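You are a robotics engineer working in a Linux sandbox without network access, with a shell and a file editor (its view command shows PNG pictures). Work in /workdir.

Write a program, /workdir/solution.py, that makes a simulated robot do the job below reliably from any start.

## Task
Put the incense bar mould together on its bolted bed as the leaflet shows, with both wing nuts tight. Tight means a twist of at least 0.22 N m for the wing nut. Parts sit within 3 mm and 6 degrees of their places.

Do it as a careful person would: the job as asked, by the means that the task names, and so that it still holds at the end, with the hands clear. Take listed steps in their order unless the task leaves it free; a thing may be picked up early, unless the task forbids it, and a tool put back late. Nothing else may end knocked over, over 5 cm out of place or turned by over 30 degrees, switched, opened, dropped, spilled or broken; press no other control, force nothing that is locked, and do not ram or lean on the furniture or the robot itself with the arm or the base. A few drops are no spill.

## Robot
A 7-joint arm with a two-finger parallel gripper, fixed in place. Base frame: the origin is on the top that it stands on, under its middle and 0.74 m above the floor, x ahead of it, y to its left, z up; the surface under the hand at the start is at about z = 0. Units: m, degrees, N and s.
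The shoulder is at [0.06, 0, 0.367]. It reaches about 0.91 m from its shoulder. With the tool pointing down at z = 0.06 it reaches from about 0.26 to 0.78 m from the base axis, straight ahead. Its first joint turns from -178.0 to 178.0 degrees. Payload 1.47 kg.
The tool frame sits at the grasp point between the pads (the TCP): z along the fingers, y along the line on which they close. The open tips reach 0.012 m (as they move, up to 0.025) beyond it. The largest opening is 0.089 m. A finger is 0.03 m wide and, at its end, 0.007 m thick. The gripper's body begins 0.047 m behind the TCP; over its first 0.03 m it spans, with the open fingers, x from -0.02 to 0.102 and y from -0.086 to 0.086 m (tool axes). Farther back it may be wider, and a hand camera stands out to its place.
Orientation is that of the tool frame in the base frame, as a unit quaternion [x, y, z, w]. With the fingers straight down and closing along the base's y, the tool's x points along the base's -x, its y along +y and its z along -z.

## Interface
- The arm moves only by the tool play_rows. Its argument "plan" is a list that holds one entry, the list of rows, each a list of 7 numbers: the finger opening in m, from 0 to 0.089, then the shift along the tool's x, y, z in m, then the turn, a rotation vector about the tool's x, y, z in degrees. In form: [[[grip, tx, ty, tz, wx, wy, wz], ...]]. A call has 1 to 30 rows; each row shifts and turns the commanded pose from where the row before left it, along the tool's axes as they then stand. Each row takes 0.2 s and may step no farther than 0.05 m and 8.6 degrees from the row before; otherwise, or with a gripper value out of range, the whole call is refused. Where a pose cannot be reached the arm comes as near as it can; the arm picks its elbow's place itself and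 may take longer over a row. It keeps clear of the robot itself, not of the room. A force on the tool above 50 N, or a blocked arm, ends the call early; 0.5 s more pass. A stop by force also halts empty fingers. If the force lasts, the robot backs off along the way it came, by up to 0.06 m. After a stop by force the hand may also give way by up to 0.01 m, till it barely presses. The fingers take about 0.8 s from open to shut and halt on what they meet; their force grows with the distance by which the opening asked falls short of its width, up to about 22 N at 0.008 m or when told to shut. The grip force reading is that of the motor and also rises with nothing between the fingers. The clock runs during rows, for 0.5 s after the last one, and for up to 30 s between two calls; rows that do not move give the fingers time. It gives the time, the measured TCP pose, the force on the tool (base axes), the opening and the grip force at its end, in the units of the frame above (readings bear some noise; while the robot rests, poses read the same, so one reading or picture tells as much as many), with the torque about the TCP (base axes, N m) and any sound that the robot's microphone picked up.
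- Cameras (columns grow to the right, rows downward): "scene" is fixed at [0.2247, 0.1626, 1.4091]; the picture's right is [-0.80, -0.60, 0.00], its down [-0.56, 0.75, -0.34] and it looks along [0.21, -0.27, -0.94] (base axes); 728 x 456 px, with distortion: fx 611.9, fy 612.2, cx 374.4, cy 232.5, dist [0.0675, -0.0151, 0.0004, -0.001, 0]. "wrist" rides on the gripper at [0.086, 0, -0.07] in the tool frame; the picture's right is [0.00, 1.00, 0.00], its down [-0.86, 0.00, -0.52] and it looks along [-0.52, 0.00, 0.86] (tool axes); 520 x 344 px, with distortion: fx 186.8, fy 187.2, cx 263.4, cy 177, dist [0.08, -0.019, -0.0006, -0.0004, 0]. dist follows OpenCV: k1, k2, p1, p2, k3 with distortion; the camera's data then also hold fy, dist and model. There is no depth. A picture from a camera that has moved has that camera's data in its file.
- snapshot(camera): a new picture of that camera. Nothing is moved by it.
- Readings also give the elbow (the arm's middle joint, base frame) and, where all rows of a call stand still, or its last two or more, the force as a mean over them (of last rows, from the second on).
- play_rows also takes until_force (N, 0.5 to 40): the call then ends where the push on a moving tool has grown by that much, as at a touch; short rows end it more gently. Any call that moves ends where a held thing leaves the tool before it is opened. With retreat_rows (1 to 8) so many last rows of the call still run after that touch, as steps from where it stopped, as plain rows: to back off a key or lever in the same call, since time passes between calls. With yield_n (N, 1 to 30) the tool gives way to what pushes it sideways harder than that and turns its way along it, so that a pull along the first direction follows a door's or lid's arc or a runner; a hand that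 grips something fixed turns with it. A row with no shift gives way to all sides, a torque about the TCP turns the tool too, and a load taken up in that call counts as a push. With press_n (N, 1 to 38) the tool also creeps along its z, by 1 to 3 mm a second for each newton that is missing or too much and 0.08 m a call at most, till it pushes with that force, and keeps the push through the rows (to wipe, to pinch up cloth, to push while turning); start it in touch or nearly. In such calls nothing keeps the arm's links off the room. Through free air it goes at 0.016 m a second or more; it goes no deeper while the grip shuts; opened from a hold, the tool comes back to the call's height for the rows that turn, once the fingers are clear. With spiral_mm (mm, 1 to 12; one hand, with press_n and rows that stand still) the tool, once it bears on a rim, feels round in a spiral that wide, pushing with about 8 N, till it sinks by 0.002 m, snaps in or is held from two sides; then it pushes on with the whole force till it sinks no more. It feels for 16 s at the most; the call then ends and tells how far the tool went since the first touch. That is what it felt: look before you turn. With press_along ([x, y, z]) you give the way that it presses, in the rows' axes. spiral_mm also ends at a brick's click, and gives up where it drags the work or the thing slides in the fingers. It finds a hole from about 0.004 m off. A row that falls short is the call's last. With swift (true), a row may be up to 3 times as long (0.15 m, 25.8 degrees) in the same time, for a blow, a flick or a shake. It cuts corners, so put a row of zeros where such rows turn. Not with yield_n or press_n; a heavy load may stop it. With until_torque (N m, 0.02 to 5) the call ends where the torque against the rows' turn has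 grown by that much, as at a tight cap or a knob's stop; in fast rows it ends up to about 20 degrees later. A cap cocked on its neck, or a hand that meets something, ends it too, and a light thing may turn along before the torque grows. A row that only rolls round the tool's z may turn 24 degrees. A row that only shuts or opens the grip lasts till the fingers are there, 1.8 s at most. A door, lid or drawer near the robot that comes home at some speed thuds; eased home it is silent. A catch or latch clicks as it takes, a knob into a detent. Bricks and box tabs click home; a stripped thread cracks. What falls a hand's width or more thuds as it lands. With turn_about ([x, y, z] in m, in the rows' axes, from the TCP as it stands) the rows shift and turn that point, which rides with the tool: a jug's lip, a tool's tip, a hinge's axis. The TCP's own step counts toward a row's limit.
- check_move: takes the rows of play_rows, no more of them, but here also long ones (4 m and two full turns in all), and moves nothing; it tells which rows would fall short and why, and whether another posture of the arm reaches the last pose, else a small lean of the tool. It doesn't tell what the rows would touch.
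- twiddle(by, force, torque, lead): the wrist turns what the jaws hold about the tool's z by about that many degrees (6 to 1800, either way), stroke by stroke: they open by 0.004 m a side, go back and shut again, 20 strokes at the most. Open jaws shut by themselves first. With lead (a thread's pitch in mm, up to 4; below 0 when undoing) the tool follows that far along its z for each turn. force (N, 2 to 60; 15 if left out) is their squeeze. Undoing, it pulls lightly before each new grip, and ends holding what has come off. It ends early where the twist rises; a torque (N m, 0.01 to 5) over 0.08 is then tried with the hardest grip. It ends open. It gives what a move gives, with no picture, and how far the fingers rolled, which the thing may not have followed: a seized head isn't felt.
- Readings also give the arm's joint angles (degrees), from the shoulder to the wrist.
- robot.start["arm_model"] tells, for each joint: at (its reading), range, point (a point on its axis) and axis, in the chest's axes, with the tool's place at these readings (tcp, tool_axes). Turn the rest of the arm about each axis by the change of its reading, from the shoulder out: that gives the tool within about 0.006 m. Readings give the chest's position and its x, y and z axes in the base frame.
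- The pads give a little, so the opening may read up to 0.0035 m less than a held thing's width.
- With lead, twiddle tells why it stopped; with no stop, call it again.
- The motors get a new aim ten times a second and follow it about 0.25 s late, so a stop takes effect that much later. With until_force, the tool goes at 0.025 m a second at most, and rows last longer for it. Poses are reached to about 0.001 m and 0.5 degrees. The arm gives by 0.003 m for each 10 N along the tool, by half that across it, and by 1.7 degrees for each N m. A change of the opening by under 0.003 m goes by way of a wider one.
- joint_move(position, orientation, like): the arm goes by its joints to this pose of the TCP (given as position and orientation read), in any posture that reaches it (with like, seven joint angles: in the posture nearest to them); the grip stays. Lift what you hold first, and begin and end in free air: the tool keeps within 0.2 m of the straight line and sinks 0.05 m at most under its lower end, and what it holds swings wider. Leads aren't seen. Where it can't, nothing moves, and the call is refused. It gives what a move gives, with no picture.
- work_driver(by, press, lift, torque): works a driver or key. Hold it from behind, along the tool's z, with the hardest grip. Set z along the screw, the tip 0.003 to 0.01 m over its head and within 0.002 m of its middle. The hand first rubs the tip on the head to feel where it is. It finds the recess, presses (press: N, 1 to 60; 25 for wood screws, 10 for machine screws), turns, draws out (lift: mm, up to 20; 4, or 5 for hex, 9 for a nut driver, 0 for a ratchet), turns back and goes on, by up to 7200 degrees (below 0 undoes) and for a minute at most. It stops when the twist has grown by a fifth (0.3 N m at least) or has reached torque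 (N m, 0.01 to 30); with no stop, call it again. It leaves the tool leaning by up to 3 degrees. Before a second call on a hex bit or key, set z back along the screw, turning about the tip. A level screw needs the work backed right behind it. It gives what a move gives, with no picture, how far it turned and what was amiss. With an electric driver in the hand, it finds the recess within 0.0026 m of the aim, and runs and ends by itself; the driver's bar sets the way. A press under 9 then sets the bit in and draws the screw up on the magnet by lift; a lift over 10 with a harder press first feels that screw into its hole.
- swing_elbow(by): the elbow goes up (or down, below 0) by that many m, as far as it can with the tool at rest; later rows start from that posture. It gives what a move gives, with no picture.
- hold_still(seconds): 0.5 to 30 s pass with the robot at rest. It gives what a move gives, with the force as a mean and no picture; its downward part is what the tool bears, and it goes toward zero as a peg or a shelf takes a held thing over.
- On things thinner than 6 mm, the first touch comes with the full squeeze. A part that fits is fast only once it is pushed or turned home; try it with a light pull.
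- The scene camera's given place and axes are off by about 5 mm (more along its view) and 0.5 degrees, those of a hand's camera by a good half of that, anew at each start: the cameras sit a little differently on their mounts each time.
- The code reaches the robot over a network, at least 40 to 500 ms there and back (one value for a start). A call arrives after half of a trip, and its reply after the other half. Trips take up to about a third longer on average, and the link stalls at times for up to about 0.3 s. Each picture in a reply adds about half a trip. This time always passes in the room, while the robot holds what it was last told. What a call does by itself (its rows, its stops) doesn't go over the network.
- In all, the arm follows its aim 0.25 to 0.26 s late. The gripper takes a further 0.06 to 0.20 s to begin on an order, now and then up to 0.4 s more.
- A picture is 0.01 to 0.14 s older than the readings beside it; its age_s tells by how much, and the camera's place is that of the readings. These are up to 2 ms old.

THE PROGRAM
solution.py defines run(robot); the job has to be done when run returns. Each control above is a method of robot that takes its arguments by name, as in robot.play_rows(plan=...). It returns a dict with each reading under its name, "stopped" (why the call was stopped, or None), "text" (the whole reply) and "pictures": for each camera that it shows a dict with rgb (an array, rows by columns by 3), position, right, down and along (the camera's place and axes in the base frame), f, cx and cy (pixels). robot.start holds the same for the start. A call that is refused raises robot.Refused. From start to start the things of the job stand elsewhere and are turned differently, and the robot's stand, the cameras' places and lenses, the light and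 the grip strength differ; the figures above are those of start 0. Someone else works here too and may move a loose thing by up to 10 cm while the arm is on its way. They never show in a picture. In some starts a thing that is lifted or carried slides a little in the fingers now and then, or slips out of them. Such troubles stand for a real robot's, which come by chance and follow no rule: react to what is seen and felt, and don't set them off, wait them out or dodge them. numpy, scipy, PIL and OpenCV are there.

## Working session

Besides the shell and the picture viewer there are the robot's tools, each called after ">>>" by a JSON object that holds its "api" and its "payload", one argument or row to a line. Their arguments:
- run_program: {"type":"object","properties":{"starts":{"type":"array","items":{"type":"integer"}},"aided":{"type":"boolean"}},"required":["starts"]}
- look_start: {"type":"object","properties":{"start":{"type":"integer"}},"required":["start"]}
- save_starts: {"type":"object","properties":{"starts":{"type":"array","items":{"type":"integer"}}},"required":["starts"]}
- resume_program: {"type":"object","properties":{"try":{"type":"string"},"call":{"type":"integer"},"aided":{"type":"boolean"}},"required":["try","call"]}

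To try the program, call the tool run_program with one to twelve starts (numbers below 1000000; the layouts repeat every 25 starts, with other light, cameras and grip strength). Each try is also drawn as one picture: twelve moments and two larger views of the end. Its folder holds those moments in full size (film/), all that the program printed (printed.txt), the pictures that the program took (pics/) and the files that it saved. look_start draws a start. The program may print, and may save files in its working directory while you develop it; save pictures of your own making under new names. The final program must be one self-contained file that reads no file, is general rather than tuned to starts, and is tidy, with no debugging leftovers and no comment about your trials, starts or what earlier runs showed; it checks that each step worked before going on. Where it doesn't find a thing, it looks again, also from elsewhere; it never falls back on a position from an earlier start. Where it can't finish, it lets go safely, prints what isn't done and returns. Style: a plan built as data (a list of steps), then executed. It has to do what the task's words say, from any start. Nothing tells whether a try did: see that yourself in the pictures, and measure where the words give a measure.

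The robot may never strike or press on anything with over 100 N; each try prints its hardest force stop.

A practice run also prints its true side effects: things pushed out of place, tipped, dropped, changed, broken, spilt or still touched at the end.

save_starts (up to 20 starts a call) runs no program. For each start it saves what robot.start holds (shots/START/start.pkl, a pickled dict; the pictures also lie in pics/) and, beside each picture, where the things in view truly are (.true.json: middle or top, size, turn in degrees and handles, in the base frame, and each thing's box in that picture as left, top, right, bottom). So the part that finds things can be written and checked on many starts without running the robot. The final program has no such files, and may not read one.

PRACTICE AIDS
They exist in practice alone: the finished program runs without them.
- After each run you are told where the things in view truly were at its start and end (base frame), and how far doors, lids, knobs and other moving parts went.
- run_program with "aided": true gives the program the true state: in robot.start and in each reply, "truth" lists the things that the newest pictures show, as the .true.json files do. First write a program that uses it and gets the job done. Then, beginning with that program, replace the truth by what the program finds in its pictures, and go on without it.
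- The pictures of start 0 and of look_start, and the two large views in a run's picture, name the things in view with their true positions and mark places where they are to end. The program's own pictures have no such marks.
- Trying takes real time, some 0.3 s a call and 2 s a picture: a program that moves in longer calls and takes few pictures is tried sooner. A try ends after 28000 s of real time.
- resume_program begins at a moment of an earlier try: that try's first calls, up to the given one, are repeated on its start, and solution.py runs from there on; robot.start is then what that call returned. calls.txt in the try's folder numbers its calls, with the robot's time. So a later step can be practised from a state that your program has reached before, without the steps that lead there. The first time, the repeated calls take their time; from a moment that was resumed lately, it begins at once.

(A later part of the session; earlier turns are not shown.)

```bash
cd /workdir && cat src/h_grasp.py src/z_run.txt; sed -n 1,235p src/i_work.py
```

```text
# ---------------------------------------------------------------- ways to hold a part

STEEPEST = 66           # degrees by which the fingers may lean when they take or put down a part


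@dataclass
class Grasp:
    hand: np.ndarray    # the hand's pose in the part's frame
    width: float
    spare: float        # how much wider the fingers open on their way
    cost: float


def lean_of(hand):
    return 180 - tilt_of(hand)


def seating_grasps(shape):
    """The ways to hold a part from above, as it is held on its way into its seat; the plainest first."""
    ways = []
    for lean, (rank, offset), (depth, tips), flip in itertools.product(
            (0, 15, -15, 30, -30, 45), enumerate(shape.offsets), enumerate(shape.tips), (0, 180)):
        dip = 15 * np.sin(np.radians(lean))
        hand = hand_pose(np.array([offset + dip, 0, tips + abs(dip)]) * MM, 0, lean)
        ways.append(Grasp(pose(yaw=flip) @ backed(hand, tip_depth(shape.width * MM)),
                          shape.width * MM, shape.spare * MM, abs(lean) / 12 + 0.3 * rank + depth))
    return sorted(ways, key=lambda way: way.cost)


def pinches(shape, low, high, axis):
    """The ways to hold a block of a part between its two faces across this axis."""
    width = high[axis] - low[axis]
    spans = [np.arange(a + 0.5 * MM, b, 1 * MM) for a, b in zip(low, high)]
    spans[axis] = (low[axis] + high[axis]) / 2
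    face = np.stack(np.meshgrid(*spans), -1).reshape(-1, 3)
    for side, angle in itertools.product((1, -1), np.radians(np.arange(0, 360, 15))):
        y = side * np.eye(3)[axis]
        z = np.roll([0, np.cos(angle), np.sin(angle)], axis)
        frame = pose(np.where(y == 0, shape.middle, spans[axis]))
        frame[:3, :3] = np.column_stack([np.cross(y, z), y, z])
        yield frame, width, apply(inv(frame), face)


def any_grasps(part):
    """All ways to hold a part as it lies; those that grip most of it, nearest its middle, cost least."""
    shape = part.shape
    for (low, high), axis in itertools.product(shape.blocks, range(3)):
        if high[axis] - low[axis] > WIDEST - 0.012:
            continue
        for frame, width, face in pinches(shape, low, high, axis):
            lean = lean_of(part.pose @ frame)
            for offset in np.array([0, 6, -6, 12, -12, 20, -20, 30, -30, 45, -45, 62, -62]) * MM if lean < STEEPEST else ():
                strip = face[abs(face[:, 0] - offset) < 15 * MM]
                for bite in np.array([22, 16, 11, 7, 4.5, 2.5]) * MM if len(strip) else ():
                    depth = strip[:, 2].min() + bite
                    touch = strip[strip[:, 2] < depth]
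                    if len(touch) >= 25 and bite < np.ptp(strip[:, 2]) + 5 * MM:
                        hand = frame @ pose((offset, 0, depth - tip_depth(width)))
                        cost = (lean / 35) ** 2 + abs(touch[:, 0].mean()) / 0.02 + 100 / len(touch) + 5 * MM / bite
                        yield Grasp(hand, width, 12 * MM, cost)
                        yield Grasp(hand, width, 6 * MM, cost + 2)


def wing_grasps(part):
    """The way to hold a nut that lies on its side, with one wing down: by both wing tips, with level fingers."""
    if part.shape is NUT and abs(part.pose[2, 1]) > 0.7:
        tips = apply(part.pose, np.array([(20, 0, 16.5), (-20, 0, 16.5)]) * MM)
        level = max(tips[:, 2].min() - 2 * MM, 1.1 * MM) + tip_depth(NUT.size[0])
        hand = hand_pose((*tips.mean(axis=0)[:2], level), np.degrees(np.arctan2(part.pose[1, 2], part.pose[0, 2])))
        yield Grasp(inv(part.pose) @ hand @ pose((8 * MM, 0, 0)), 41 * MM, 12 * MM, 0)


def can_topple(shape, grasp):
    """Whether this is a wall held by its two long edges, near its middle."""
    return shape is WALL and abs(grasp.hand[1, 2]) > 0.99 and abs(grasp.hand[0, 3]) < 8 * MM and grasp.width > 0.02


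def attitude(shape, held):
    """How best to put down a part that is held like this: the cost, and its pose over the table's origin.

    It is stood upright, or nearly so, if the hand can lean that far; else it is laid on its side.
    """
    wrist = -held[2, :3]
    ways = [(np.inf, None)]
    for up, cost, lax in ((UP, 0, shape.lax), (-UP, 0 if shape.reversible else 20, shape.lax),
                          ((0, 1, 0), 10, 0), ((0, -1, 0), 10, 0)):
        towards = swing(up, wrist)
        lean = np.degrees(np.linalg.norm(towards))
        eased = np.clip(lean - 45, 0, lax)
        if lean - eased < STEEPEST:
            T = turn(swing(apply(turn(towards * eased / max(lean, 1e-9)), up), UP + [1e-6, 0, 0]))
            lowest = apply(T, corners(shape.solids))[:, 2].min()
            fall = max(lowest - apply(T @ inv(held), corners(hand_solids(0.03)))[:, 2].min() + 1 * MM, 0)
            shift = np.r_[-apply(T, shape.middle)[:2], fall - lowest]
            ways.append((cost + ((lean - eased) / 35) ** 2 + eased / 10 + fall / (1.5 * MM), pose(shift) @ T))
    return min(ways, key=lambda way: way[0])




def withdraw(fitter):
    """Leaves the hand empty, open and clear of everything."""
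    fitter.regroup()
    fitter.arm.grip = WIDEST / 2
    fitter.arm.lift(max(0.25 - fitter.arm.hand[2, 3], 0), rest=2)


def run(robot):
    arm = Arm(robot)
    fitter = Fitter(arm, Bench(arm))
    to_do = list(PLAN)
    try:
        persist(fitter, fitter.bench.take_stock)
        while to_do:
            persist(fitter, fitter.fill, to_do[0])
            print(f"Done: {to_do.pop(0).title}.")
    except Impasse as impasse:
        print(f"Stopped, since {impasse}. Not done: {'; '.join(step.title for step in to_do)}.")
    try:
        persist(fitter, withdraw, fitter)
    except Impasse:
        print("The hand could not be drawn clear.")
# ---------------------------------------------------------------- taking parts and putting them down

class Handler:
    """Takes parts from wherever they lie, and stands them on free places."""

    def __init__(self, arm, bench):
        self.arm, self.bench = arm, bench
        self.failed = []        # hand poses that did not work out

    def effort(self, hand, grasp, clouds):
        """How awkward it is to have the hand at this pose, and to go there and away again."""
        cost = max(strain(hand), strain(backed(hand, 0.06))) if lean_of(hand) < STEEPEST else np.inf
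        wide = grasp.width + grasp.spare
        for opening, T in ((wide, hand), (grasp.width, hand), (wide, backed(hand, 0.03)), (grasp.width, raised(hand, 0.02))):
            if cost < np.inf:
                room = gaps(hand_solids(opening), T, clouds) / MM
                cost += (np.maximum(7 - room, 0) ** 2).sum() / 25 if room.min() > 0.9 else np.inf
        return cost + 6 * sum(distance(hand, T) < 0.012 and angle_between(hand, T) < 12 for T in self.failed)

    def check_place(self, part):
        """Fits a lying part anew with a new picture; forgets it if it is no longer there."""
        shape, view, screens = part.shape, self.arm.look(), self.bench.screens(part.pose, part)
        if part.views:
            part.views.append(view)
            guess = plainest(shape, fit(shape, part.pose, part.views, ANYHOW, 4, screens).pose)
            found = fit(shape, guess, [view], ANYHOW / 10, 2, screens)
        else:
            guesses = part.pose, best_of(shape, along(part.pose, 6 * MM, 1 * MM), view, screens)
            found = max((fit(shape, T, [view], ON_TABLE, 5, screens) for T in guesses), key=lambda found: found.match)
        if found.match < (0.4 if part.fallen else 0.5) and (found.seen > 0.25 or not part.views):
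            self.bench.lose(part, phantom=True)
            raise Setback(f"the {shape.name} is not where it was")
        turned, part.pose = angle_between(part.pose, found.pose), found.pose
        if turned > 15:
            raise Setback(f"the {shape.name} lies otherwise than it seemed")

    def grip(self, part, grasp):
        """Goes to a part, looking at it on the way, and shuts the fingers on it."""
        arm, shape, goal = self.arm, part.shape, part.pose @ grasp.hand
        points = apply(inv(grasp.hand), shape.skin)
        over = tip_depth(grasp.width) - points[abs(points[:, 0]) < 20 * MM, 2].min() + 5 * MM
        arm.grip = grasp.width + grasp.spare
        if part.views:      # its pose is less sure, so the fingers open as wide as there is room
            clouds = self.bench.clouds(goal, part)
            arm.grip = max([arm.grip] + [wide for wide in arm.grip + np.array([4, 8, 14]) * MM if wide < WIDEST
                                         and gaps(hand_solids(wide), goal, clouds).min() > 2 * MM])
        self.failed.append(goal)
        self.bench.approach(backed(goal, over + 0.04))
        self.check_place(part)
        arm.move(backed(part.pose @ grasp.hand, over), step=0.015, rest=1)
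        self.check_place(part)
        goal = part.pose @ grasp.hand
        arm.settle(backed(goal, over))
        arm.move(backed(arm.hand, -(inv(arm.hand) @ goal)[2, 3]), step=3 * MM, until_force=5)
        if (inv(arm.hand) @ goal)[2, 3] > 3 * MM:
            raise Setback(f"the fingers met something beside the {shape.name}")
        arm.settle(goal)
        arm.set_grip(0)
        if not -3.6 * MM < arm.opening - grasp.width < 1.5 * MM or arm.opening < 1.5 * MM:
            self.bench.lose(part, phantom=arm.opening < 1.5 * MM)
            raise Setback(f"the fingers missed the {shape.name}")
        self.failed.pop()
        off = as_motion(inv(arm.hand) @ part.pose @ grasp.hand)
        part.held = part.gripped = motion(off * [1, 0, 1, 0, 1, 0]) @ inv(grasp.hand)
        arm.holding = arm.opening

    def take(self, part, grasp):
        self.grip(part, grasp)
        if self.arm.lift(0.018, step=0.005, until_force=15):
            self.failed.append(part.pose @ grasp.hand)
            self.let_go(part, grasp.spare)
            self.bench.lose(part)
            raise Setback(f"the {part.shape.name} is stuck")

    def let_go(self, part, spare):
        part.pose, part.held = self.arm.hand @ part.held, None
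        self.arm.set_grip(self.arm.opening + spare)

    def free_place(self, part):
        """A pose of the hand in which it can put the held part down on bare table."""
        arm, bench = self.arm, self.bench
        _, lying = attitude(part.shape, part.held)
        room = ndimage.distance_transform_edt(bench.bare & (bench.relief(part) == 0)) * CELL
        places = []
        for x, y, yaw in itertools.product(np.arange(-0.3, 0.4, 0.025), np.arange(-0.25, 0.25, 0.025), range(0, 360, 20)):
            spot = apply(bench.bed, (x, y, 0)) * [1, 1, 0]
            if room[cells(spot)] > 0.025:
                T = pose(spot, yaw) @ lying
                hand = T @ inv(part.held)
                (radius, *_, spin, sideways, _, _), free = polar(hand), room[cells(apply(T, part.shape.skin))].min()
                places.append((distance(hand, arm.hand) / 0.15 + abs(spin - polar(arm.hand)[3]) / 120 + 4 * abs(sideways)
                               + 20 * max(0.33 - radius, radius - 0.65, 0) + (max(0.05 - free, 0) / 0.012) ** 2
                               + strain(hand), hand))
        grasp, best, least = Grasp(inv(part.held), arm.opening, 12 * MM, 0), None, np.inf
        for cost, hand in sorted(places, key=lambda place: place[0]):
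            if cost >= least:
                break
            cost += self.effort(raised(hand, 3 * MM), grasp, bench.clouds(hand, part))
            if cost < least:
                best, least = hand, cost
        if best is None:
            raise Setback("there is no free place on the table")
        return best

    def put_down(self, part):
        """Stands the held part on a free place, as upright as its grasp allows, and looks at it anew."""
        arm, hand = self.arm, self.free_place(part)
        self.failed.append(hand)
        self.bench.travel(raised(hand, 0.025), part)
        self.failed.pop()
        arm.lift(hand[2, 3] - arm.hand[2, 3] - 0.5 * MM, step=2 * MM, until_force=4)
        self.let_go(part, 3 * MM)
        arm.set_grip(arm.opening + 10 * MM)
        self.bench.lose(part)
        arm.move(backed(arm.hand, 0.06), step=0.01)

    def topple(self, part):
        """Turns a wall that is held by its long edges over between the fingers, so that they hold its faces.

        With the fingers pointing a little upwards and opened a little, it tips onto the lower pad.
        """
        arm, bench = self.arm, self.bench
        relief, ways = bench.relief(part), []
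        for bearing, side in itertools.product(range(-50, 51, 10), (1, -1)):
            hand = pose(SHOULDER * [1, 1, 0], azimuth(bench.bed) + bearing) @ pose((0.42, 0, 0.23), roll=180 + side * 112)
            below = relief[cells(apply(hand, skin(boxes((-110, 110, -60, 60, -330, 60)), 0.01)))]
            ways.append((below.max() + 5 * below.mean() + 0.1 * distance(hand, arm.hand) + abs(bearing) / 2000, hand))
        bench.travel(min(ways, key=lambda way: way[0])[1], part, down=False)
        x, _, inner = apply(part.held, WALL.middle) - [0, 0, WALL.size[1] / 2]
        arm.set_grip(WALL.size[2] + 6 * MM)
        arm.play([np.zeros(6)] * 3)
        arm.set_grip(0)
        part.held = part.gripped = pose((x, 0, inner + tip_depth(WALL.size[1]) - tip_depth(WALL.size[2])), roll=180)
        arm.holding = WALL.size[1]
        if not 1.5 * MM < arm.opening < 7 * MM:
            raise Setback("the wall did not turn over")

    def relay(self, parts):
        """Moves one of these parts to a free place, on its way to standing upright there; tells whether it could."""
        best, least = None, np.inf
        for part in parts:
            clouds, own = self.bench.clouds(part.pose, part), [apply(part.pose, part.shape.skin)]
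            for grasp in sorted([*any_grasps(part), *wing_grasps(part)], key=lambda grasp: grasp.cost):
                if grasp.cost >= least:
                    break
                hand = part.pose @ grasp.hand
                if strain(hand) == np.inf or gaps(hand_solids(grasp.width + 3 * MM), hand, own).min() < 0.6 * MM:
                    continue
                cost = grasp.cost + (2 if can_topple(part.shape, grasp) else attitude(part.shape, inv(grasp.hand))[0])
                cost += self.effort(hand, grasp, clouds) if cost < least else 0
                if cost < least:
                    best, least = (part, grasp), cost
        if best is None:
            return False
        part, grasp = best
        self.take(part, grasp)
        if can_topple(part.shape, grasp):
            self.topple(part)
        self.put_down(part)
        return True

    def regroup(self):
        """After a setback: puts down what is still in the hand, and draws the open fingers back."""
        arm = self.arm
        for part in [part for part in self.bench.parts if part.held is not None]:
            arm.set_grip(0)
            if arm.opening > 1.5 * MM:
                arm.holding = arm.opening
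                self.put_down(part)
                return
            part.pose, part.held = arm.hand @ part.held, None
            self.bench.lose(part)
        if arm.grip == 0 and arm.opening > 1.5 * MM:
            arm.set_grip(arm.opening + 6 * MM)
        arm.move(backed(arm.hand, 0.04), step=0.01, until_force=15)


# ---------------------------------------------------------------- fitting parts

PITCH = 1.25 * MM
THREAD = 8.3 * MM       # how far a nut runs down its stud
TWIST = 0.55            # N m; the reading includes some friction, so it is well over what counts as tight
NUDGES = [(0, 0), (1, 0), (-1, 0), (0, 1), (0, -1), (2, 0), (-2, 0)]


def turns_of(shape, seat):
    """The poses in which a part may sit in this seat."""
    return [seat @ pose(yaw=yaw) for yaw in range(0, 360, shape.period)]


def sits(shape, T, seat):
    return any(distance(T, seat) < 2.8 * MM and angle_between(T, seat) < 4 for seat in turns_of(shape, seat))


def on_stud(T, seat):
    """Whether a nut is on the stud of this seat, at any height."""
    x, y, z = (inv(seat) @ T)[:3, 3]
    return np.hypot(x, y) < 3 * MM and z > -3 * MM and tilt_of(T) < 12


class Fitter(Handler):
    """Puts parts in their seats."""

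    def choose(self, parts, seats, grasps):
        """The best (part, grasp, seat, drop): drop is how far over the seat the fingers have to let go."""
        best, least = None, np.inf
        for part in parts:
            here, there = self.bench.clouds(part.pose, part), self.bench.clouds(seats[0], part)
            for grasp in grasps:
                hand = part.pose @ grasp.hand
                cost = grasp.cost + tilt_of(part.pose) / 12
                cost += self.effort(hand, grasp, here) if cost < least else 0
                for seat in seats if cost < least else ():
                    for drop in np.arange(0, 0.62 * part.shape.entry, 2) * MM:
                        total = cost + drop / (3 * MM) + self.effort(raised(seat @ grasp.hand, drop), grasp, there)
                        if total < least:
                            best, least = (part, grasp, seat, drop), total
                        if total < np.inf:
                            break
        return best

    def fetch(self, shape, seats, grasps):
        """Takes a part so that it can go into one of these seats, and gives what choose gives.

        If none lies right for that, it lays one anew, or else one that is in the way, and gives None.
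        Parts that have fallen come first, since they may be in the way of others.
        """
        bench = self.bench
        bench.search(shape)
        loose = bench.loose(shape)
        for parts in ([part for part in loose if part.fallen], loose):
            choice = self.choose([part for part in parts if not (shape is NUT and part.views)], seats, grasps)
            if choice:
                self.take(*choice[:2])
                return choice
```

```bash
cd /workdir && sed -n 236,470p src/i_work.py; cat dev/hooks.py dev/force.py dev/tail1.py dev/lg.sh
```

```text
            if self.relay(parts):
                return None
        if not self.relay(bench.neighbours(loose[0])):
            bench.lose(loose[0])
            raise Setback(f"there is no way to take the {shape.name}")
        return None

    def check_hold(self, part):
        """Fits the held part anew, since it may have slid in the fingers."""
        view = self.arm.look()
        part.held = inv(view.hand) @ fit_held(part.shape, view.hand @ part.gripped, view).pose

    def lowest(self, part, seat):
        """How far the held part's lowest point is over its seat."""
        return apply(self.arm.hand @ part.held, corners(part.shape.solids))[:, 2].min() - seat[2, 3]

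    def enter(self, part, aim):
        """Brings the part over its pins, slots or studs and a little way into them; tells whether it went in.

        Between the combs one end goes in first, is pushed home lengthwise, and then the other end follows.
        """
        arm, shape = self.arm, part.shape
        rear = -np.sign(part.held[0, 0])
        end = np.array([rear * shape.size[0] / 2, 0, 0]) * shape.slotted
        start = raised(aim, (shape.entry + 3) * MM)
        if shape.slotted:
            start = start @ pose(end - [rear * 2.5 * MM, 0, 0], pitch=rear * 5) @ pose(-end)
        arm.move(start @ inv(part.held), step=0.01, rest=1)
        self.check_hold(part)
        arm.settle(start @ inv(part.held), apply(part.held, end))
        arm.lift((shape.entry - 6) * MM - self.lowest(part, aim), step=1 * MM, until_force=3 if shape.slotted else 5)
        if self.lowest(part, aim) > (shape.entry - 4) * MM:
            return False
        if not shape.slotted:
            return True
        level = raised(aim, self.lowest(part, aim))
        for shift, pitch, guard in ((1.2, 5, {"until_force": 5}), (0.6, 0, {"until_torque": 0.15})):
            goal = level @ pose(end + [rear * shift * MM, 0, 0], pitch=rear * pitch) @ pose(-end) @ inv(part.held)
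            arm.follow(line(arm.hand, goal, 1 * MM, 0.5), **guard)
        return tilt_of(arm.hand @ part.held) < 1.2

    def lower(self, part, seat, drop, free):
        """Feels the part down to its seat, giving way to what pushes it aside; tells whether it got there."""
        arm = self.arm
        for _ in range(8):
            left, push = self.lowest(part, seat) - drop + 0.7 * MM, arm.force - free
            if left < 1.2 * MM or push[2] > 10:
                break
            side = np.where(abs(push[:2]) > 3, np.sign(push[:2]), 0) * MM
            arm.move(pose((*side, -min(left, 9 * MM))) @ arm.hand, step=2 * MM, until_force=5)
            if self.lowest(part, seat) - drop + 0.7 * MM > left - 1 * MM:
                break
        return self.lowest(part, seat) < drop + 3 * MM

    def insert(self, part, seat, drop):
        arm, shape = self.arm, part.shape
        self.bench.travel(raised(seat, shape.entry * MM + 0.016) @ inv(part.held), part)
        self.check_hold(part)
        free = arm.force
        for nudge in NUDGES:
            if self.enter(part, seat @ pose(np.r_[nudge, 0] * MM)) and self.lower(part, seat, drop, free):
                return
            arm.lift((shape.entry + 4) * MM - self.lowest(part, seat), step=0.01)
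        raise Setback(f"the {shape.name} does not go in")

    def check_seat(self, part, seat):
        """Looks at the part from two heights, and makes sure that it sits in its seat."""
        views = []
        for rise in (0.025, 0.05):
            self.arm.lift(rise, step=0.0125, rest=1)
            views.append(self.arm.look())
        found = fit(part.shape, seat, views, IN_SEAT, screens=self.bench.screens(seat, part))
        if found.match < 0.5 or not sits(part.shape, found.pose, seat):
            self.bench.lose(part)
            raise Setback(f"the {part.shape.name} does not sit in its place")
        part.pose, part.seat = found.pose, seat

    def vacant(self, shape, seats):
        """Those of these seats that are still empty. A part that has fallen right into one may stay there."""
        self.bench.find_lost()
        for part, seat in itertools.product(self.bench.loose(shape), seats):
            if shape is not NUT and sits(shape, part.pose, seat):
                part.seat = seat
        taken = [part.seat for part in self.bench.parts if part.shape is shape and part.seat is not None]
        return [seat for seat in seats if not any(distance(seat, other) < 1 * MM for other in taken)]

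    def fill(self, step):
        """Does a step of the plan: fills its seats, one after the other."""
        seats = [self.bench.bed @ seat for seat in step.seats]
        for _ in range(len(seats) + 5):
            vacant = self.vacant(step.shape, seats)
            if not vacant:
                return
            step.method(self, step.shape, vacant[0])
        raise Setback(f"the {step.shape.name} does not come to stand upright")

    def fit_part(self, shape, seat):
        choice = self.fetch(shape, turns_of(shape, seat), seating_grasps(shape))
        if choice:
            part, grasp, seat, drop = choice
            self.insert(part, seat, drop)
            if shape is COMB:   # to the outer end of its play, which leaves most room for the walls
                self.arm.move(pose(-1.3 * MM * seat[:3, 1]) @ self.arm.hand, step=0.5 * MM, until_force=5)
            self.let_go(part, grasp.spare)
            self.check_seat(part, seat)

    # wing nuts

    def caught(self):
        """Whether a light pull shows that the held nut is on its thread."""
        return bool(self.arm.lift(5 * MM, step=1 * MM, until_force=5))

    def start_nut(self, part, seat):
        """Sets the held nut on its stud and starts the thread; half a turn is enough."""
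        arm = self.arm
        for nudge in NUDGES:
            aim = seat @ pose(np.r_[nudge, NUT.entry + 6] * MM) @ inv(part.held)
            self.bench.travel(aim, part)
            arm.settle(aim, part.held[:3, 3])
            arm.lift(-12 * MM, step=1.5 * MM, until_force=4)
            arm.play([[0, 0, 0, 0, 0, 15]] * 12, press_n=5)
            if self.caught():
                return
        raise Setback("the wing nut does not catch its thread")

    def regrip(self, start):
        """Opens the fingers wider than the wings, turns back to this pose and shuts them again."""
        arm = self.arm
        arm.grip, arm.holding = 0.05, 0.0
        angle = wrap(yaw_of(inv(arm.hand) @ start) + 200) - 200
        arm.follow([arm.hand] + [start @ pose(yaw=-angle * k / 8) for k in range(8, -1, -1)], rest=1)
        if distance(arm.hand, start) > 1.2 * MM:
            arm.settle(start)
        arm.set_grip(0)
        if not 1 * MM < arm.opening < 7 * MM:
            raise Setback("the fingers missed the wings")

    def turn_on(self, start, step):
        """Turns clockwise, following the thread, to half a turn from start; tells whether the twist stopped it."""
        done = wrap(yaw_of(inv(start) @ self.arm.hand) - 90) + 90
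        angles = np.linspace(done + 7, 180, int(np.ceil((173 - done) / step)) + 1) if done < 173 else []
        return self.arm.follow([start @ pose((0, 0, PITCH * angle / 360), angle) for angle in angles], until_torque=0.15)

    def tighten(self):
        """Turns on by small steps; tells whether the twist has reached its mark."""
        arm = self.arm
        for count in range(14):
            arm.play([[0, 0, 0, 0, 0, 4], np.zeros(6), np.zeros(6)])
            if arm.torque[2] > TWIST:
                return True
            if count >= 2 and arm.torque[2] < 0.12:
                break
        return False

    def screw_down(self, start, height):
        """Turns the held nut, which is this high over its seat, stroke by stroke until it is tight."""
        for stroke in range(19):
            hand = raised(start, max(height - PITCH * stroke / 2, 0))
            if stroke:
                self.regrip(hand)
            for _ in range(3):
                if not self.turn_on(hand, 23 if hand[2, 3] - start[2, 3] > 2 * MM else 12):
                    break
                if self.tighten():
                    return
        raise Setback("the wing nut does not come tight")

    def fit_nut(self, shape, seat):
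        arm, bench = self.arm, self.bench
        seat = pose(seat[:3, 3], azimuth(seat) + 90)
        grasps = [grasp for grasp in seating_grasps(shape) if grasp.cost == 0]
        part = next((part for part in bench.loose(shape) if on_stud(part.pose, seat)), None)
        if part:
            part.pose, part.views = pose((*seat[:2, 3], part.pose[2, 3]), yaw_of(part.pose)), []
            grasp = min(grasps, key=lambda grasp: abs(wrist_state(part.pose @ grasp.hand)[1]))
            self.grip(part, grasp)
            height = part.pose[2, 3] - seat[2, 3] if self.caught() else None
        else:
            choice = self.fetch(shape, [raised(seat, THREAD)], grasps)
            if not choice:
                return
            part, grasp, height = *choice[:2], None
        seat = min(turns_of(shape, seat), key=lambda seat: wrist_state(seat @ grasp.hand)[1])
        if height is None:
            self.start_nut(part, seat)
        part.pose, part.held = seat, None
        try:
            self.screw_down(seat @ grasp.hand, THREAD if height is None else height)
        except Setback:
            bench.lose(part)
            raise
        seat = pose(seat[:3, 3], yaw_of(arm.hand))
        arm.set_grip(0.03)
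        self.check_seat(part, seat)


# ---------------------------------------------------------------- the job

@dataclass
class Step:
    title: str
    shape: Shape
    seats: list
    method: callable = Fitter.fit_part


def seat_at(x, y, z, yaw=0):
    """A pose on the bed, whose origin is under its middle and whose x runs along it."""
    return pose(np.array([x, y, z]) * MM, yaw)


PLAN = [Step("the liner on the pins", LINER, [seat_at(0, 0, 12)]),
        Step("the end combs, teeth inwards", COMB, [seat_at(95, 0, 18, 90), seat_at(-95, 0, 18, -90)]),
        Step("the walls in the slots", WALL, [seat_at(0, y, 18) for y in (-9, 9, -27, 27)]),
        Step("the rammers between the walls", RAMMER, [seat_at(0, y, 18) for y in (-18, 18, 0)]),
        Step("the press bar on the studs", BAR, [seat_at(0, 0, 75.7, 90)]),
        Step("the wing nuts, tight", NUT, [seat_at(0, y, 87.7) for y in (56, -56)], Fitter.fit_nut)]
ATTEMPTS = 12


def persist(fitter, action, *arguments):
    """Tries an action, and again after each setback."""
    for attempt in range(ATTEMPTS):
        try:
            if attempt:
                fitter.regroup()
            return action(*arguments)
        except Setback as setback:
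            print(f"Setback: {setback}.")
    raise Impasse("there were too many setbacks")
import pickle,time as _t,traceback,os,sys
LOG=open('log.txt','w',buffering=1); VIEWS=[]; NCALL=[0]; TRUTH=[None]; LOCS=[]
np.set_printoptions(precision=1,suppress=True,linewidth=200)
def say(*a): print(*a,file=LOG)
_print=print
def print(*a,**k):
    _print(*a,**k) if 'file' in k or 'Stopped' in a[0] or 'Traceback' in a[0] else 0
    if 'file' not in k: _print('PRINT #%d'%NCALL[0],*a,file=LOG)
def fm(T): 
    v=as_motion(T); return '%s %s'%(np.round(v[:3]*1000,1),np.round(np.degrees(v[3:]),1))
class Spy:
    def __init__(s,r): s.r=r; s.start=r.start; s.Refused=r.Refused
    def __getattr__(s,n):
        def f(**k):
            o=getattr(s.r,n)(**k); NCALL[0]+=1
            if 'truth' in o: TRUTH[0]=o['truth']
            if 'position' in o:
                snd=[l for l in o['text'].split('\n') if l.split(':')[0] not in ('time_s','position','orientation','ft_force','ft_torque','width','finger_force','joint angles','elbow','chest position','chest axes',"joints allow a turn about the tool's z of") and not l.startswith('ft_')]
                rows=np.array(k['plan'][0]) if 'plan' in k else np.zeros((1,7))
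                say('  #%d t%.0f %s n%d d%s r%s'%(NCALL[0],o['time_s'],n[:4],len(rows),np.round(rows[:,1:4].sum(0)*1000,1),np.round(rows[:,4:].sum(0),1)),{a:b for a,b in k.items() if a not in('plan','position','orientation','like')} or '',
                    'p',np.round(np.array(o['position'])*1000,1),'F',o['ft_force'],'T',o['ft_torque'],'w%.1f'%(o['width']*1000),'J',np.round(o['joint angles']).astype(int),*[l[:150] for l in snd])
            return o
        return f
_look=Arm.look
def look(s):
    v=_look(s); v.n=NCALL[0]; VIEWS.append((NCALL[0],v.raw.astype(np.uint8),v.given,v.focus,v.centre,v.dist,v.opening,TRUTH[0])); return v
Arm.look=look
FITS=[]
_fit=fit
def note(who,shape,views,T,f):
    say('  fit',who,shape.name,[v.n for v in views],'m%.2f s%.2f'%(f.match,f.seen),'moved',fm(inv(T)@f.pose))
    FITS.append((who,shape.name,[v.n for v in views],T,f.pose,f.match,f.seen))
def fit(shape,T,views,*a,**k):
    f=_fit(shape,T,views,*a,**k); who=sys._getframe(1).f_code.co_name; who=sys._getframe(2).f_code.co_name if who=='<genexpr>' else who
    if who.startswith('check_'): note(who,shape,views,T,f)
    return f
_fit_held=fit_held
def fit_held(shape,T,view):
    f=_fit_held(shape,T,view); note('check_hold',shape,[view],T,f); return f
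def state(bench):
    arm=bench.arm
    return dict(bed=bench.bed,fixtures={k:v[:2] for k,v in bench.fixtures.items()},bare=bench.bare,parts=[(p.shape.name,p.pose,p.seat,p.held) for p in bench.parts],err=arm.lens.error,gain=arm.lens.gain,n=NCALL[0])
_recover=Bench.recover
MERITS=[]
_appraise=Bench.appraise
def appraise(s,*a):
    r=_appraise(s,*a); MERITS.append(r[0]); return r
Bench.appraise=appraise
def recover(s,shape,T,*a):
    st=state(s); n=NCALL[0]; t=_t.process_time(); MERITS.clear(); r=_recover(s,shape,T,*a); p=s.parts[-1]
    LOCS.append((shape.name,T,[v[0] for v in VIEWS if v[0]>n],st,p.pose if r else None))
    say('recover',shape.name,np.round(T[:3,3]*1000),LOCS[-1][2],r,'m%.2f'%max(MERITS),'cpu %.0f'%(_t.process_time()-t),*([np.round(apply(inv(s.bed),p.pose[:3,3])*1000),'up',np.round(p.pose[2,:3],1),'snap' if not p.views else '',true_of(p)] if r else []))
    return r
Bench.recover=recover
def trace(cls,*names):
    for n in names:
        def mk(n,g):
            def f(s,*a,**k):
                if n=='relay' and not a[0]: return False
                say(n,*[x.name if isinstance(x,Shape) else x.shape.name for x in a if isinstance(x,(Shape,Part))]); t=_t.process_time()
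                if n=='grip': H=a[0].pose@a[1].hand; say('  at',np.round(a[0].pose[:3,3]*1000),'grasp',fm(a[1].hand),'w%.0f+%.0f'%(a[1].width*1000,a[1].spare*1000),'lean %.0f'%lean_of(H),'span/roll',np.round(np.multiply(wrist_state(H),[1000,1])))
                r=g(s,*a,**k)
                if n=='choose': say('  drop',r and r[3]*1000,'cpu %.1f'%(_t.process_time()-t))
                elif isinstance(r,(bool,np.bool_)): say('  ->',n,r)
                return r
            return f
        if hasattr(cls,n): setattr(cls,n,mk(n,getattr(cls,n)))
def dump(bench): pickle.dump((state(bench),VIEWS,FITS,LOCS),open('views.pkl','wb'))
trace(Fitter,'choose','fit_part','fit_nut','grip','insert','enter','lower','let_go','check_seat','start_nut','tighten','relay','topple','put_down','regroup','press','drag')
TN={'liner':'mould liner','wall':'mould wall'}
def true_of(part,T=None):
    T=part.pose if T is None else T
    c=apply(T,[0,0,part.shape.size[2]/2]); ts=[t for t in TRUTH[0] or [] if t['name']==TN.get(part.shape.name,part.shape.name)]
    if not ts: return ''
    t=min(ts,key=lambda t:np.linalg.norm(t['centre']-c))
    return 'TRUE-belief %s tilt %s (belief %.1f)'%(np.round(T[:3,:3].T@(t['centre']-c)*1000,1),t.get('tilt'),tilt_of(T))
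def after(name):
    g=getattr(Fitter,name)
    def f(s,part,*a):
        r=g(s,part,*a); say('   ',name,true_of(part,None if part.held is None else s.arm.hand@part.held)); return r
    setattr(Fitter,name,f)
after('check_hold'); after('check_seat')
# practice only: lets go of carried parts now and then
_travel=Bench.travel; FORCED={}
def travel(s,goal,load=None,down=True):
    arm=s.arm
    if not hasattr(s,'frng'): s.frng=np.random.default_rng(int(VIEWS[0][1].sum()))
    if load is None or sys._getframe(1).f_code.co_name not in ('insert','start_nut') or FORCED.get(load.shape.name,0)>=FMAX.get(load.shape.name,1) or s.frng.random()>FP or distance(arm.hand,goal)<.03:
        return _travel(s,goal,load,down)
    FORCED[load.shape.name]=FORCED.get(load.shape.name,0)+1
    def follow(poses,rest=0,**o):
        steps=[as_motion(inv(a)@b) for a,b in zip([arm.hand]+poses,poses)]
        n=int(s.frng.uniform(.1,1)*len(steps)); say('FORCED DROP',load.shape.name,n,len(steps))
        rows=[[0. if i<n else min(arm.opening+.008,.089),*map(float,v[:3]),*map(float,np.degrees(v[3:]))] for i,v in enumerate(steps)][:n+2]
        for k in range(0,len(rows),30): arm.read(arm.call('play_rows',plan=[rows[k:k+30]]))
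        arm.grip=rows[-1][0]; arm.holding=0; arm.play([np.zeros(6)]*2)
        load.pose,load.held=arm.hand@load.held,None; s.lose(load)
        raise Setback('forced drop')
    arm.follow=follow
    try: _travel(s,goal,load,down)
    finally: del arm.follow
Bench.travel=travel
FP=.5; FMAX={'wall':2,'rammer':1,'wing nut':3}
_run=run; BENCH=[]
_init=Bench.__init__
def init(s,*a): _init(s,*a); BENCH.append(s)
Bench.__init__=init
def run(robot):
    try: _run(Spy(robot))
    except Exception: print(traceback.format_exc())
    finally: dump(BENCH[0])
#!/bin/sh
# lg.sh RUN from to [J]  (call numbers)
awk -v a=$2 -v b=$3 '/^  #/{n=substr($1,2)+0} n>=a&&n<=b' /workdir/runs/$1/log.txt | { [ -z "$4" ] && sed 's/ J \[[^]]*\]//' || sed 's/ T \[[^]]*\]//'; } | sed 's/mean force.*//; s/ d\[0. 0. 0.\]//; s/ r\[[-0. ]*\]//; s/{.until_force.: \([0-9]*\)}/UF\1/; s/; the commanded.*//; s/the force on the tool changed.*/TOUCH/; s/ play//; s/stops so far: [0-9]*//; s/approached as far as the arm can//; s/  */ /g' | cut -c1-200
```

```bash
cd /workdir && cat dev/sm.py dev/dv.py dev/dd.py dev/ed.py; ls runs | tail -8; grep -v '^  #' runs/020_start11/log.txt | grep -v '  fit ' | cut -c1-170 | sed -n 1,140p
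```

```text
import sys,glob,re,numpy as np
for f in sorted(glob.glob(f'/workdir/runs/{sys.argv[1]}*/log.txt')):
    t=open(f).read(); out=[]; n=0; J=[]; Fm=(0,0)
    for l in t.split('\n'):
        m=re.match(r'  #(\d+) t(\d+).* F (\[[^]]*\]).* J \[([^]]*)\]',l)
        if m: n=int(m[1]); T=m[2]; J.append([int(x) for x in m[4].split()]); Fm=max(Fm,(round(float(np.linalg.norm(eval(m[3])))),n))
        if l.startswith('FORCED'): out.append('\n   DROP '+' '.join(l.split()[2:-2]))
        elif l.startswith('PRINT') and 'forced' not in l and 'Done' not in l: out.append('\n     #%d '%n+l.split(' ',2)[2][:110].replace('Setback: ','')+'')
        elif l.startswith('recover'):
            m=re.search(r'(True|False) m(-?[\d.]+)',l); k=re.search(r'TRUE-belief (\[[^]]*\]) tilt (\S+) \(belief ([\d.]+)',l)
            e=np.linalg.norm([float(x) for x in k[1][1:-1].split()]) if k else 0
            out.append('[%s%s%s]'%('t'+k[2] if k else 'NOT' if m[1]=='False' else '?',' m'+m[2] if float(m[2])<.8 else '',' ERR%.0f#%d'%(e,n) if e>3.5 else ''))
        elif l.split(' ')[0] in('relay','topple','drag') : out.append(l[:3])
        elif '-> enter False' in l or '-> lower False' in l: out.append(l.split()[1]+'F#%d'%n)
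        elif 'Traceback' in l: out.append(t[t.index('Traceback'):][-600:])
    o2=[]; key=lambda x:re.sub(r'#\d+','',x)
    for x in out:
        if len(o2)>1 and key(x)==key(o2[-1])==key(o2[-2]) or sum(key(y)==key(x) for y in o2)>(2 if '#' in x and 'F#' not in x else 9 if 'F#' in x else 25): continue
        o2.append(x)
    out=o2; J=np.array(J[3:])
    print(f.split('/')[3],'done',t.count('Done:'),'t',T,'calls',n,'maxJ3',abs(J[:,2]).max(),'J5',abs(J[:,4]).max(),'Fmax',Fm,' '.join(out))
import sys,pickle,glob,json,numpy as np
sys.path.insert(0,'/workdir/dev')
import glob as _g
exec(''.join(open(f).read() for f in sorted(_g.glob('/workdir/src/[a-y]_*.py'))))
from mont import mont
np.set_printoptions(precision=4,suppress=True,linewidth=170)
def mkview(raw,given,focus,centre,dist,opening,lens):
    return View(dict(rgb=raw,f=focus[0],fy=focus[1],cx=centre[0],cy=centre[1],dist=dist,position=given[:3,3],right=given[:3,0],down=given[:3,1],along=given[:3,2]),lens,opening)
def load_survey(p):
    V,bed,err,truth=pickle.load(open(p,'rb'))[:4]; lens=Lens(); lens.error=err
    return [(v[0],mkview(*v[1:],lens)) for v in V],bed,lens,truth
def load_log(p):
    lens=Lens(); lens.error=motion(np.r_[np.array([-0.193,-1.400,-0.716])*MM,np.radians([0.347,0.051,-0.074])])
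    L=pickle.load(open(p,'rb')); out=[]
    for o in L:
        if 'wrist' in o['pictures']: out.append(View(o['pictures']['wrist'],lens,o['pose']['width'] if 'pose' in o and isinstance(o['pose'],dict) else .089))
    return out,L
def canvas(view,k=3,gam=.75):
    return cv2.resize((255*(np.clip(view.rgb,0,255)/255)**gam).astype(np.uint8),None,fx=k,fy=k,interpolation=cv2.INTER_CUBIC)
def dots(im,px,k=3,c=(255,0,0),r=1):
    for u in np.reshape(px,(-1,2)):
        if abs(u).max()<900: cv2.circle(im,tuple(np.round(((u+.5)*k-.5)*16).astype(int)),int(r*16),c,-1,cv2.LINE_AA,4)
SHN={s.name:s for s in [*STOCK,LEAFLET]}
def load_run(d):
    st,VV,FITS,*L=pickle.load(open(f'/workdir/runs/{d}/views.pkl','rb')); st['locs']=L[0] if L else []; lens=Lens(); lens.error=st['err']; lens.gain=st['gain']
    V={}
    for n,*a,truth in VV: V[n]=mkview(*a,lens); V[n].truth=truth; V[n].n=n
    return st,V,FITS
def crop(view,sh,P,size=460,tag='',screens=(),rmax=400):
    shown=in_sight(view,sh,P,screens); px=view.project(apply(P,sh.rim))
    if shown.sum()<3: c=np.array([260,172]); r=260
    else: c=(px[shown].min(0)+px[shown].max(0))/2; r=min(rmax,max(np.ptp(px[shown],axis=0).max()/2+12,25))
    k=size/2/r; M=np.array([[k,0,size/2-k*c[0]],[0,k,size/2-k*c[1]]])
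    im=cv2.warpAffine((255*(np.clip(view.rgb,0,255)/255)**.8).astype(np.uint8),M,(size,size),flags=cv2.INTER_CUBIC)
    if shown.sum()>=3:
        e,n,cl=find_edges(view,sh,P,shown,1.5); ok=(cl>.5)&(abs(((e-px[shown])*n).sum(1))<.9)
        for u,o in zip(px[shown],ok): cv2.circle(im,tuple(np.round((M@[*u,1])*16).astype(int)),14,(0,255,0) if o else (255,0,0),-1,cv2.LINE_AA,4)
    cv2.putText(im,tag,(4,16),0,.55,(255,255,0),1); return im
def show(d,ns,out='/tmp/m.png',cols=4,size=440):
    st,V,FITS=load_run(d); ims=[]
    for fn,name,vs,T,P,m,s in FITS:
        for n in vs:
            if n in ns: ims.append(crop(V[n],SHN[name],P,size,'%d %s m%.2f'%(n,fn,m)))
    mont(ims,out,cols,1)
def fm(T): 
    v=as_motion(T); return '%s %s'%(np.round(v[:3]*1000,1),np.round(np.degrees(v[3:]),1))
exec(open('/workdir/dev/dv.py').read())
def load_drops(pat='016_*'):
    out=[]
    for d in sorted(glob.glob('/workdir/runs/'+pat+'/drops.pkl')):
        r=d.split('/')[3]; D=pickle.load(open(d,'rb'))
        if not D: continue
        st,V,_=load_run(r)
        for k,x in enumerate(D):
            x['id']=r.split('start')[1]+'.%d'%k; x['V']=[V[n] for n in x['views']]; x['N']=[V[n] for n in x['near']]; x['shape']=SHN[x['name']]; out.append(x)
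    return out
def bench_of(st):
    b=Bench(None); b.bed=st['bed']
    for k,(T,s) in st['fixtures'].items():
        if not k.startswith('junk'): b.fix(k,T,s,4*MM if k not in('stand','leaflet') else 11*MM)
    b.parts=[Part(SHN[n],T,seat=seat) for n,T,seat,held in st['parts']]; b.bare=st['bare']; return b
def patch(view,c,r,size,tag=''):
    u=view.project(np.array(c)); r=r*187/np.linalg.norm(view.camera[:3,3]-c); k=size/2/r
    M=np.array([[k,0,size/2-k*u[0]],[0,k,size/2-k*u[1]]])
    im=cv2.warpAffine((255*(np.clip(view.rgb,0,255)/255)**.8).astype(np.uint8),M,(size,size),flags=cv2.INTER_CUBIC)
    cv2.putText(im,tag,(3,14),0,.5,(255,255,0),1); return im,M
if __name__=='__main__':
    D=[x for x in load_drops() if x['name'] in sys.argv[1].split(',')]
    for x in D: print(x['id'],x['name'],x['how'][0],x['truth']['tilt'],x['truth']['foot_top_z'],np.round((x['truth']['centre']-x['pose'][:3,3])*1000),'fall from %.0f'%(x['pose'][2,3]*1000))
    mont([patch(x['N'][0] if x['shape'] in (NUT,COMB) else x['V'][0],x['truth']['centre'],x['shape'].size[0]*.55+.015,int(sys.argv[2]),x['id']+' t%d'%x['truth']['tilt'])[0] for x in D],'/tmp/m.png',int(sys.argv[3]),1)
def sub(p,a,b):
    p='/workdir/src/'+p; s=open(p).read(); assert s.count(a)==1,(p,a[:60],s.count(a)); open(p,'w').write(s.replace(a,b))
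def cut(p,a,b,new):
    p='/workdir/src/'+p; s=open(p).read(); i=s.index(a); j=s.index(b,i) if b else len(s); open(p,'w').write(s[:i]+new+s[j:])
A,B,C,D,L,F,G,H,W,Z='a_base.py b_shapes.py c_view.py d_fit.py e_locate.py f_arm.py g_bench.py h_grasp.py i_work.py z_run.txt'.split()
018_start8
019_start8
020_start10
020_start11
020_start13
020_start5
020_start7
020_start8
choose
  drop None cpu 0.0
relay
  -> relay False
choose
  drop 2.0 cpu 5.2
grip liner
  at [ 364. -151.   14.] grasp [45.   0.  20.1] [180.   0.   0.] w60+16 lean 0 span/roll [292. -67.]
insert liner
FORCED DROP liner 26 29
PRINT #36 Setback: forced drop.
regroup
recover liner [428. 116.  75.] [41, 43, 45] True m1.00 cpu 13 [ 0.  0. 12.] up [ 0. -0.  1.] snap TRUE-belief [ 0.9 -0.4  0. ] tilt 0 (belief 0.0)
PRINT #45 Done: the liner on the pins.
choose
  drop None cpu 0.0
relay
  -> relay False
choose
  drop 0.0 cpu 0.3
grip end comb
  at [224.  -6.  -0.] grasp [20.7  0.  41.4] [178.5   0.  -23.5] w24+14 lean 15 span/roll [176.  27.]
insert end comb
    check_hold TRUE-belief [ 1.2 -0.8  0.5] tilt 0 (belief 0.4)
enter end comb
    check_hold TRUE-belief [ 1.4 -0.9 -0.2] tilt 0 (belief 0.3)
  -> enter True
lower end comb
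  -> lower True
let_go end comb
check_seat end comb
    check_seat TRUE-belief [-1.1 -0.8 -0.5] tilt 0 (belief 0.7)
choose
  drop None cpu 0.0
relay
  -> relay False
choose
  drop 0.0 cpu 0.2
grip end comb
  at [242.  49.  -0.] grasp [20.7  0.  41.4] [178.5   0.  -23.5] w24+14 lean 15 span/roll [174.  51.]
insert end comb
    check_hold TRUE-belief [ 2.1  0.5 -0.1] tilt 0 (belief 0.4)
enter end comb
    check_hold TRUE-belief [1.1 0.6 0.2] tilt 1 (belief 0.4)
  -> enter True
lower end comb
  -> lower True
let_go end comb
check_seat end comb
    check_seat TRUE-belief [-0.6  0.7 -1.2] tilt 0 (belief 1.2)
PRINT #97 Done: the end combs, teeth inwards.
choose
  drop None cpu 0.0
relay
  -> relay False
choose
  drop 0.0 cpu 0.2
grip wall
  at [547. 386.   8.] grasp [ 0.   0.  42.2] [180.   0.   0.] w4+10 lean 0 span/roll [550.   6.]
insert wall
FORCED DROP wall 20 23
PRINT #110 Setback: forced drop.
regroup
recover wall [443. 121.  63.] [115, 117, 119] True m0.94 cpu 10 [30. -2. 37.] up [0.2 1.  0. ]  TRUE-belief [0.5 0.9 0.9] tilt 90 (belief 89.0)
choose
  drop None cpu 0.0
relay
grip wall
  at [449. 136.  38.] grasp [20.  24.1 15. ] [90. -0. -0.] w30+12 lean 12 span/roll [317. -25.]
put_down wall
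let_go wall
  -> relay True
recover wall [362. 374.   2.] [140, 142, 144] True m1.00 cpu 9 [166. 221.   1.] up [ 0. -1.  0.]  TRUE-belief [-0.7 -0.8 -1. ] tilt 90 (belief 89.8)
choose
  drop None cpu 0.0
relay
  -> relay False
choose
  drop 0.0 cpu 0.2
grip wall
  at [596. 306.   8.] grasp [ 0.   0.  42.2] [180.   0.   0.] w4+10 lean 0 span/roll [546.  -2.]
insert wall
FORCED DROP wall 5 19
PRINT #159 Setback: forced drop.
regroup
recover wall [562. 251.  59.] [164, 166, 168] True m1.00 cpu 11 [212.   3.   9.] up [-0.  0.  1.]  TRUE-belief [ 1.4 -0.2  0.3] tilt 1 (belief 1.2)
choose
  drop 0.0 cpu 0.1
grip wall
  at [574. 269.  10.] grasp [ 0.   0.  42.2] [180.   0.   0.] w4+10 lean 1 span/roll [515.  -7.]
insert wall
    check_hold TRUE-belief [ 1.2 -1.1  0.7] tilt 0 (belief 0.7)
enter wall
    check_hold TRUE-belief [ 0.9 -1.   0.1] tilt 6 (belief 5.2)
  -> enter False
enter wall
    check_hold TRUE-belief [ 0.7 -0.2  0.5] tilt 5 (belief 4.8)
  -> enter True
lower wall
  -> lower True
let_go wall
check_seat wall
    check_seat TRUE-belief [ 1.3 -0.6  0.2] tilt 0 (belief 0.3)
choose
  drop None cpu 0.0
relay
grip wall
  at [388. 389.   2.] grasp [-12.  -24.1  15. ] [  0.  127.3 127.3] w30+12 lean 0 span/roll [425. 110.]
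put_down wall
let_go wall
  -> relay True
recover wall [387. 390.   3.] [223, 225, 227] True m1.00 cpu 10 [166. 220.   1.] up [ 0. -1.  0.]  TRUE-belief [-0.3 -0.1 -1.1] tilt 90 (belief 89.8)
choose
  drop None cpu 0.0
relay
  -> relay False
choose
  drop 0.0 cpu 1.4
grip wall
  at [564. 359.   8.] grasp [ 0.   0.  42.2] [180.   0.   0.] w4+10 lean 0 span/roll [547.   3.]
insert wall
    check_hold TRUE-belief [ 1.4 -0.7 -0.1] tilt 0 (belief 0.6)
enter wall
    check_hold TRUE-belief [ 0.7 -1.  -0.2] tilt 6 (belief 5.3)
  -> enter True
lower wall
  -> lower True
let_go wall
check_seat wall
    check_seat TRUE-belief [-0.5 -0.4 -0.2] tilt 0 (belief 0.8)
choose
  drop None cpu 0.0
relay
  -> relay False
choose
  drop 0.0 cpu 1.6
grip wall
  at [580. 333.   8.] grasp [45.   0.  42.2] [180.   0.   0.] w4+10 lean 0 span/roll [590.   1.]
insert wall
    check_hold TRUE-belief [ 0.  -0.7  0.5] tilt 0 (belief 0.4)
```

```bash
cd /workdir && grep -v '^  #' runs/020_start11/log.txt | grep -v '  fit ' | grep -v -e '^choose' -e 'drop None' -e 'relay False' -e '^relay' -e '^enter' -e '^lower' -e '^let_go' -e '^check_seat' | cut -c1-170 | sed -n 88,200p
```

```text
recover wall [388. 389.   2.] [297, 299, 301] True m1.00 cpu 11 [166. 220.   1.] up [ 0. -1.  0.]  TRUE-belief [-0.4 -0.8 -1. ] tilt 90 (belief 89.8)
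PRINT #301 Setback: there is no way to take the wall.
regroup
recover wall [388. 389.   1.] [306, 308, 310] True m1.00 cpu 9 [165. 220.   1.] up [ 0. -1.  0.]  TRUE-belief [-0.3 -0.5 -1.2] tilt 90 (belief 89.6)
PRINT #310 Setback: there is no way to take the wall.
regroup
recover wall [388. 389.   1.] [315, 317, 319] True m1.00 cpu 9 [166. 221.   2.] up [-0. -1. -0.]  TRUE-belief [-0.6  0.1 -1.1] tilt 90 (belief 90.0)
grip wall
  at [388. 389.   2.] grasp [ -0.  -24.1  15. ] [  0.  127.3 127.3] w30+12 lean 0 span/roll [429. 111.]
topple wall
put_down wall
  -> relay True
recover wall [374. 383.   3.] [347, 349, 351] True m0.98 cpu 10 [151. 226.  -0.] up [ 0. -0.  1.] snap TRUE-belief [-0.  -0.8  0. ] tilt 180 (belief 0.0)
  drop 0.0 cpu 3.7
grip wall
  at [373. 383.  -0.] grasp [45.   0.  42.2] [180.   0.   0.] w4+10 lean 0 span/roll [456. -46.]
insert wall
    check_hold TRUE-belief [-0.1 -0.3  0.4] tilt 180 (belief 0.4)
    check_hold TRUE-belief [ 0.3 -0.9  0.5] tilt 175 (belief 5.4)
  -> enter True
  -> lower True
    check_seat TRUE-belief [ 0.2 -1.2 -0.7] tilt 180 (belief 0.1)
PRINT #384 Done: the walls in the slots.
  drop 0.0 cpu 1.1
grip rammer
  at [538.  33.   0.] grasp [ 0.   0.  59.5] [180.   0.   0.] w13+12 lean 0 span/roll [408. -66.]
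insert rammer
FORCED DROP rammer 10 17
PRINT #400 Setback: forced drop.
regroup
recover rammer [453.  97. 108.] [405, 407, 409] True m1.00 cpu 13 [  26. -139.    4.] up [ 0. -1.  0.]  TRUE-belief [ 0.  -0.9 -0.5] tilt 90 (belief 87.8)
grip rammer
  at [543.  37.   4.] grasp [ 45.  -26.9  11. ] [  0.  127.3 127.3] w22+12 lean 2 span/roll [436. 120.]
put_down rammer
  -> relay True
recover rammer [400. 369.   7.] [430, 432, 434] True m1.00 cpu 9 [160. 198.   5.] up [ 0. -1.  0.]  TRUE-belief [-0.1 -0.5 -1.8] tilt 90 (belief 88.7)
grip rammer
  at [400. 369.   5.] grasp [  0.  -26.1  45.6] [-100.8  100.8   41.8] w36+12 lean 44 span/roll [313.  38.]
put_down rammer
  -> relay True
recover rammer [373. 382.   1.] [455, 457, 459] True m0.99 cpu 13 [149. 227.  -0.] up [-0.  0.  1.] snap TRUE-belief [0.3 1.1 0.5] tilt 0 (belief 0.0)
  drop 0.0 cpu 0.3
grip rammer
  at [372. 382.  -0.] grasp [-0.  -0.  59.5] [  0. 180.   0.] w13+12 lean 0 span/roll [422. -49.]
insert rammer
    check_hold TRUE-belief [-0.7  0.4 -0.7] tilt 1 (belief 0.6)
    check_hold TRUE-belief [-1.3  1.2  0.3] tilt 5 (belief 4.9)
  -> enter True
  -> lower True
    check_seat TRUE-belief [-0.4 -0.1  0.4] tilt 0 (belief 1.7)
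  drop 0.0 cpu 0.4
grip rammer
  at [662. 205.   0.] grasp [ 0.   0.  59.5] [180.   0.   0.] w13+12 lean 0 span/roll [563. -13.]
insert rammer
    check_hold TRUE-belief [ 1.5 -1.3  3.2] tilt 1 (belief 1.9)
    check_hold TRUE-belief [ 1.1 -1.2 -0.4] tilt 7 (belief 6.3)
  -> enter True
  -> lower False
    check_hold TRUE-belief [ 1.3 -1.  -0.2] tilt 6 (belief 4.7)
  -> enter True
  -> lower False
    check_hold TRUE-belief [ 0.6 -0.6 -0.5] tilt 6 (belief 4.8)
  -> enter True
  -> lower False
    check_hold TRUE-belief [ 1.3 -0.6  2.8] tilt 6 (belief 4.1)
  -> enter True
  -> lower False
    check_hold TRUE-belief [ 4.  -0.5 11. ] tilt 15 (belief 8.5)
  -> enter True
  -> lower True
    check_seat TRUE-belief [ 4.3 -0.1 16.6] tilt 11 (belief 2.2)
  drop 14.0 cpu 1.7
grip rammer
  at [308. 227.  -0.] grasp [ 0.   0.  59.5] [180.   0.   0.] w13+12 lean 0 span/roll [267. -37.]
insert rammer
    check_hold TRUE-belief [ 1.5 -0.5 -0. ] tilt 0 (belief 0.4)
    check_hold TRUE-belief [ 1.5 -0.6 -1. ] tilt 5 (belief 4.9)
  -> enter True
  -> lower False
    check_hold TRUE-belief [ 1.  -0.3 -0.4] tilt 5 (belief 4.9)
  -> enter True
  -> lower False
    check_hold TRUE-belief [ 0.7 -0.5 -0.9] tilt 5 (belief 4.8)
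  -> enter True
  -> lower False
    check_hold TRUE-belief [ 0.9 -0.5  0.1] tilt 5 (belief 4.5)
  -> enter False
    check_hold TRUE-belief [ 1.2 -0.7  0.1] tilt 6 (belief 5.1)
  -> enter False
    check_hold TRUE-belief [ 1.1 -0.5 -0.2] tilt 6 (belief 5.5)
  -> enter False
    check_hold TRUE-belief [ 1.  -0.7 -0.8] tilt 5 (belief 4.8)
  -> enter True
  -> lower False
PRINT #625 Setback: the rammer does not go in.
regroup
put_down rammer
recover rammer [375. 382.   1.] [635, 637, 639] True m1.00 cpu 10 [152. 224.  -0.] up [ 0. -0.  1.] snap TRUE-belief [-0.5 -1.2  0.5] tilt 0 (belief 0.0)
  drop 14.0 cpu 1.5
grip rammer
  at [376. 382.  -0.] grasp [ 0.   0.  59.5] [180.   0.   0.] w13+12 lean 0 span/roll [424. -49.]
insert rammer
    check_hold TRUE-belief [1.2 0.2 0.3] tilt 3 (belief 1.7)
    check_hold TRUE-belief [ 0.3 -0.6 -0.3] tilt 6 (belief 5.3)
  -> enter True
  -> lower False
    check_hold TRUE-belief [ 1.6 -0.5 -0. ] tilt 5 (belief 4.5)
  -> enter True
  -> lower True
    check_seat TRUE-belief [ 1.3 -1.1  1.2] tilt 0 (belief 0.5)
PRINT #676 Done: the rammers between the walls.
  drop 0.0 cpu 0.1
grip press bar
```

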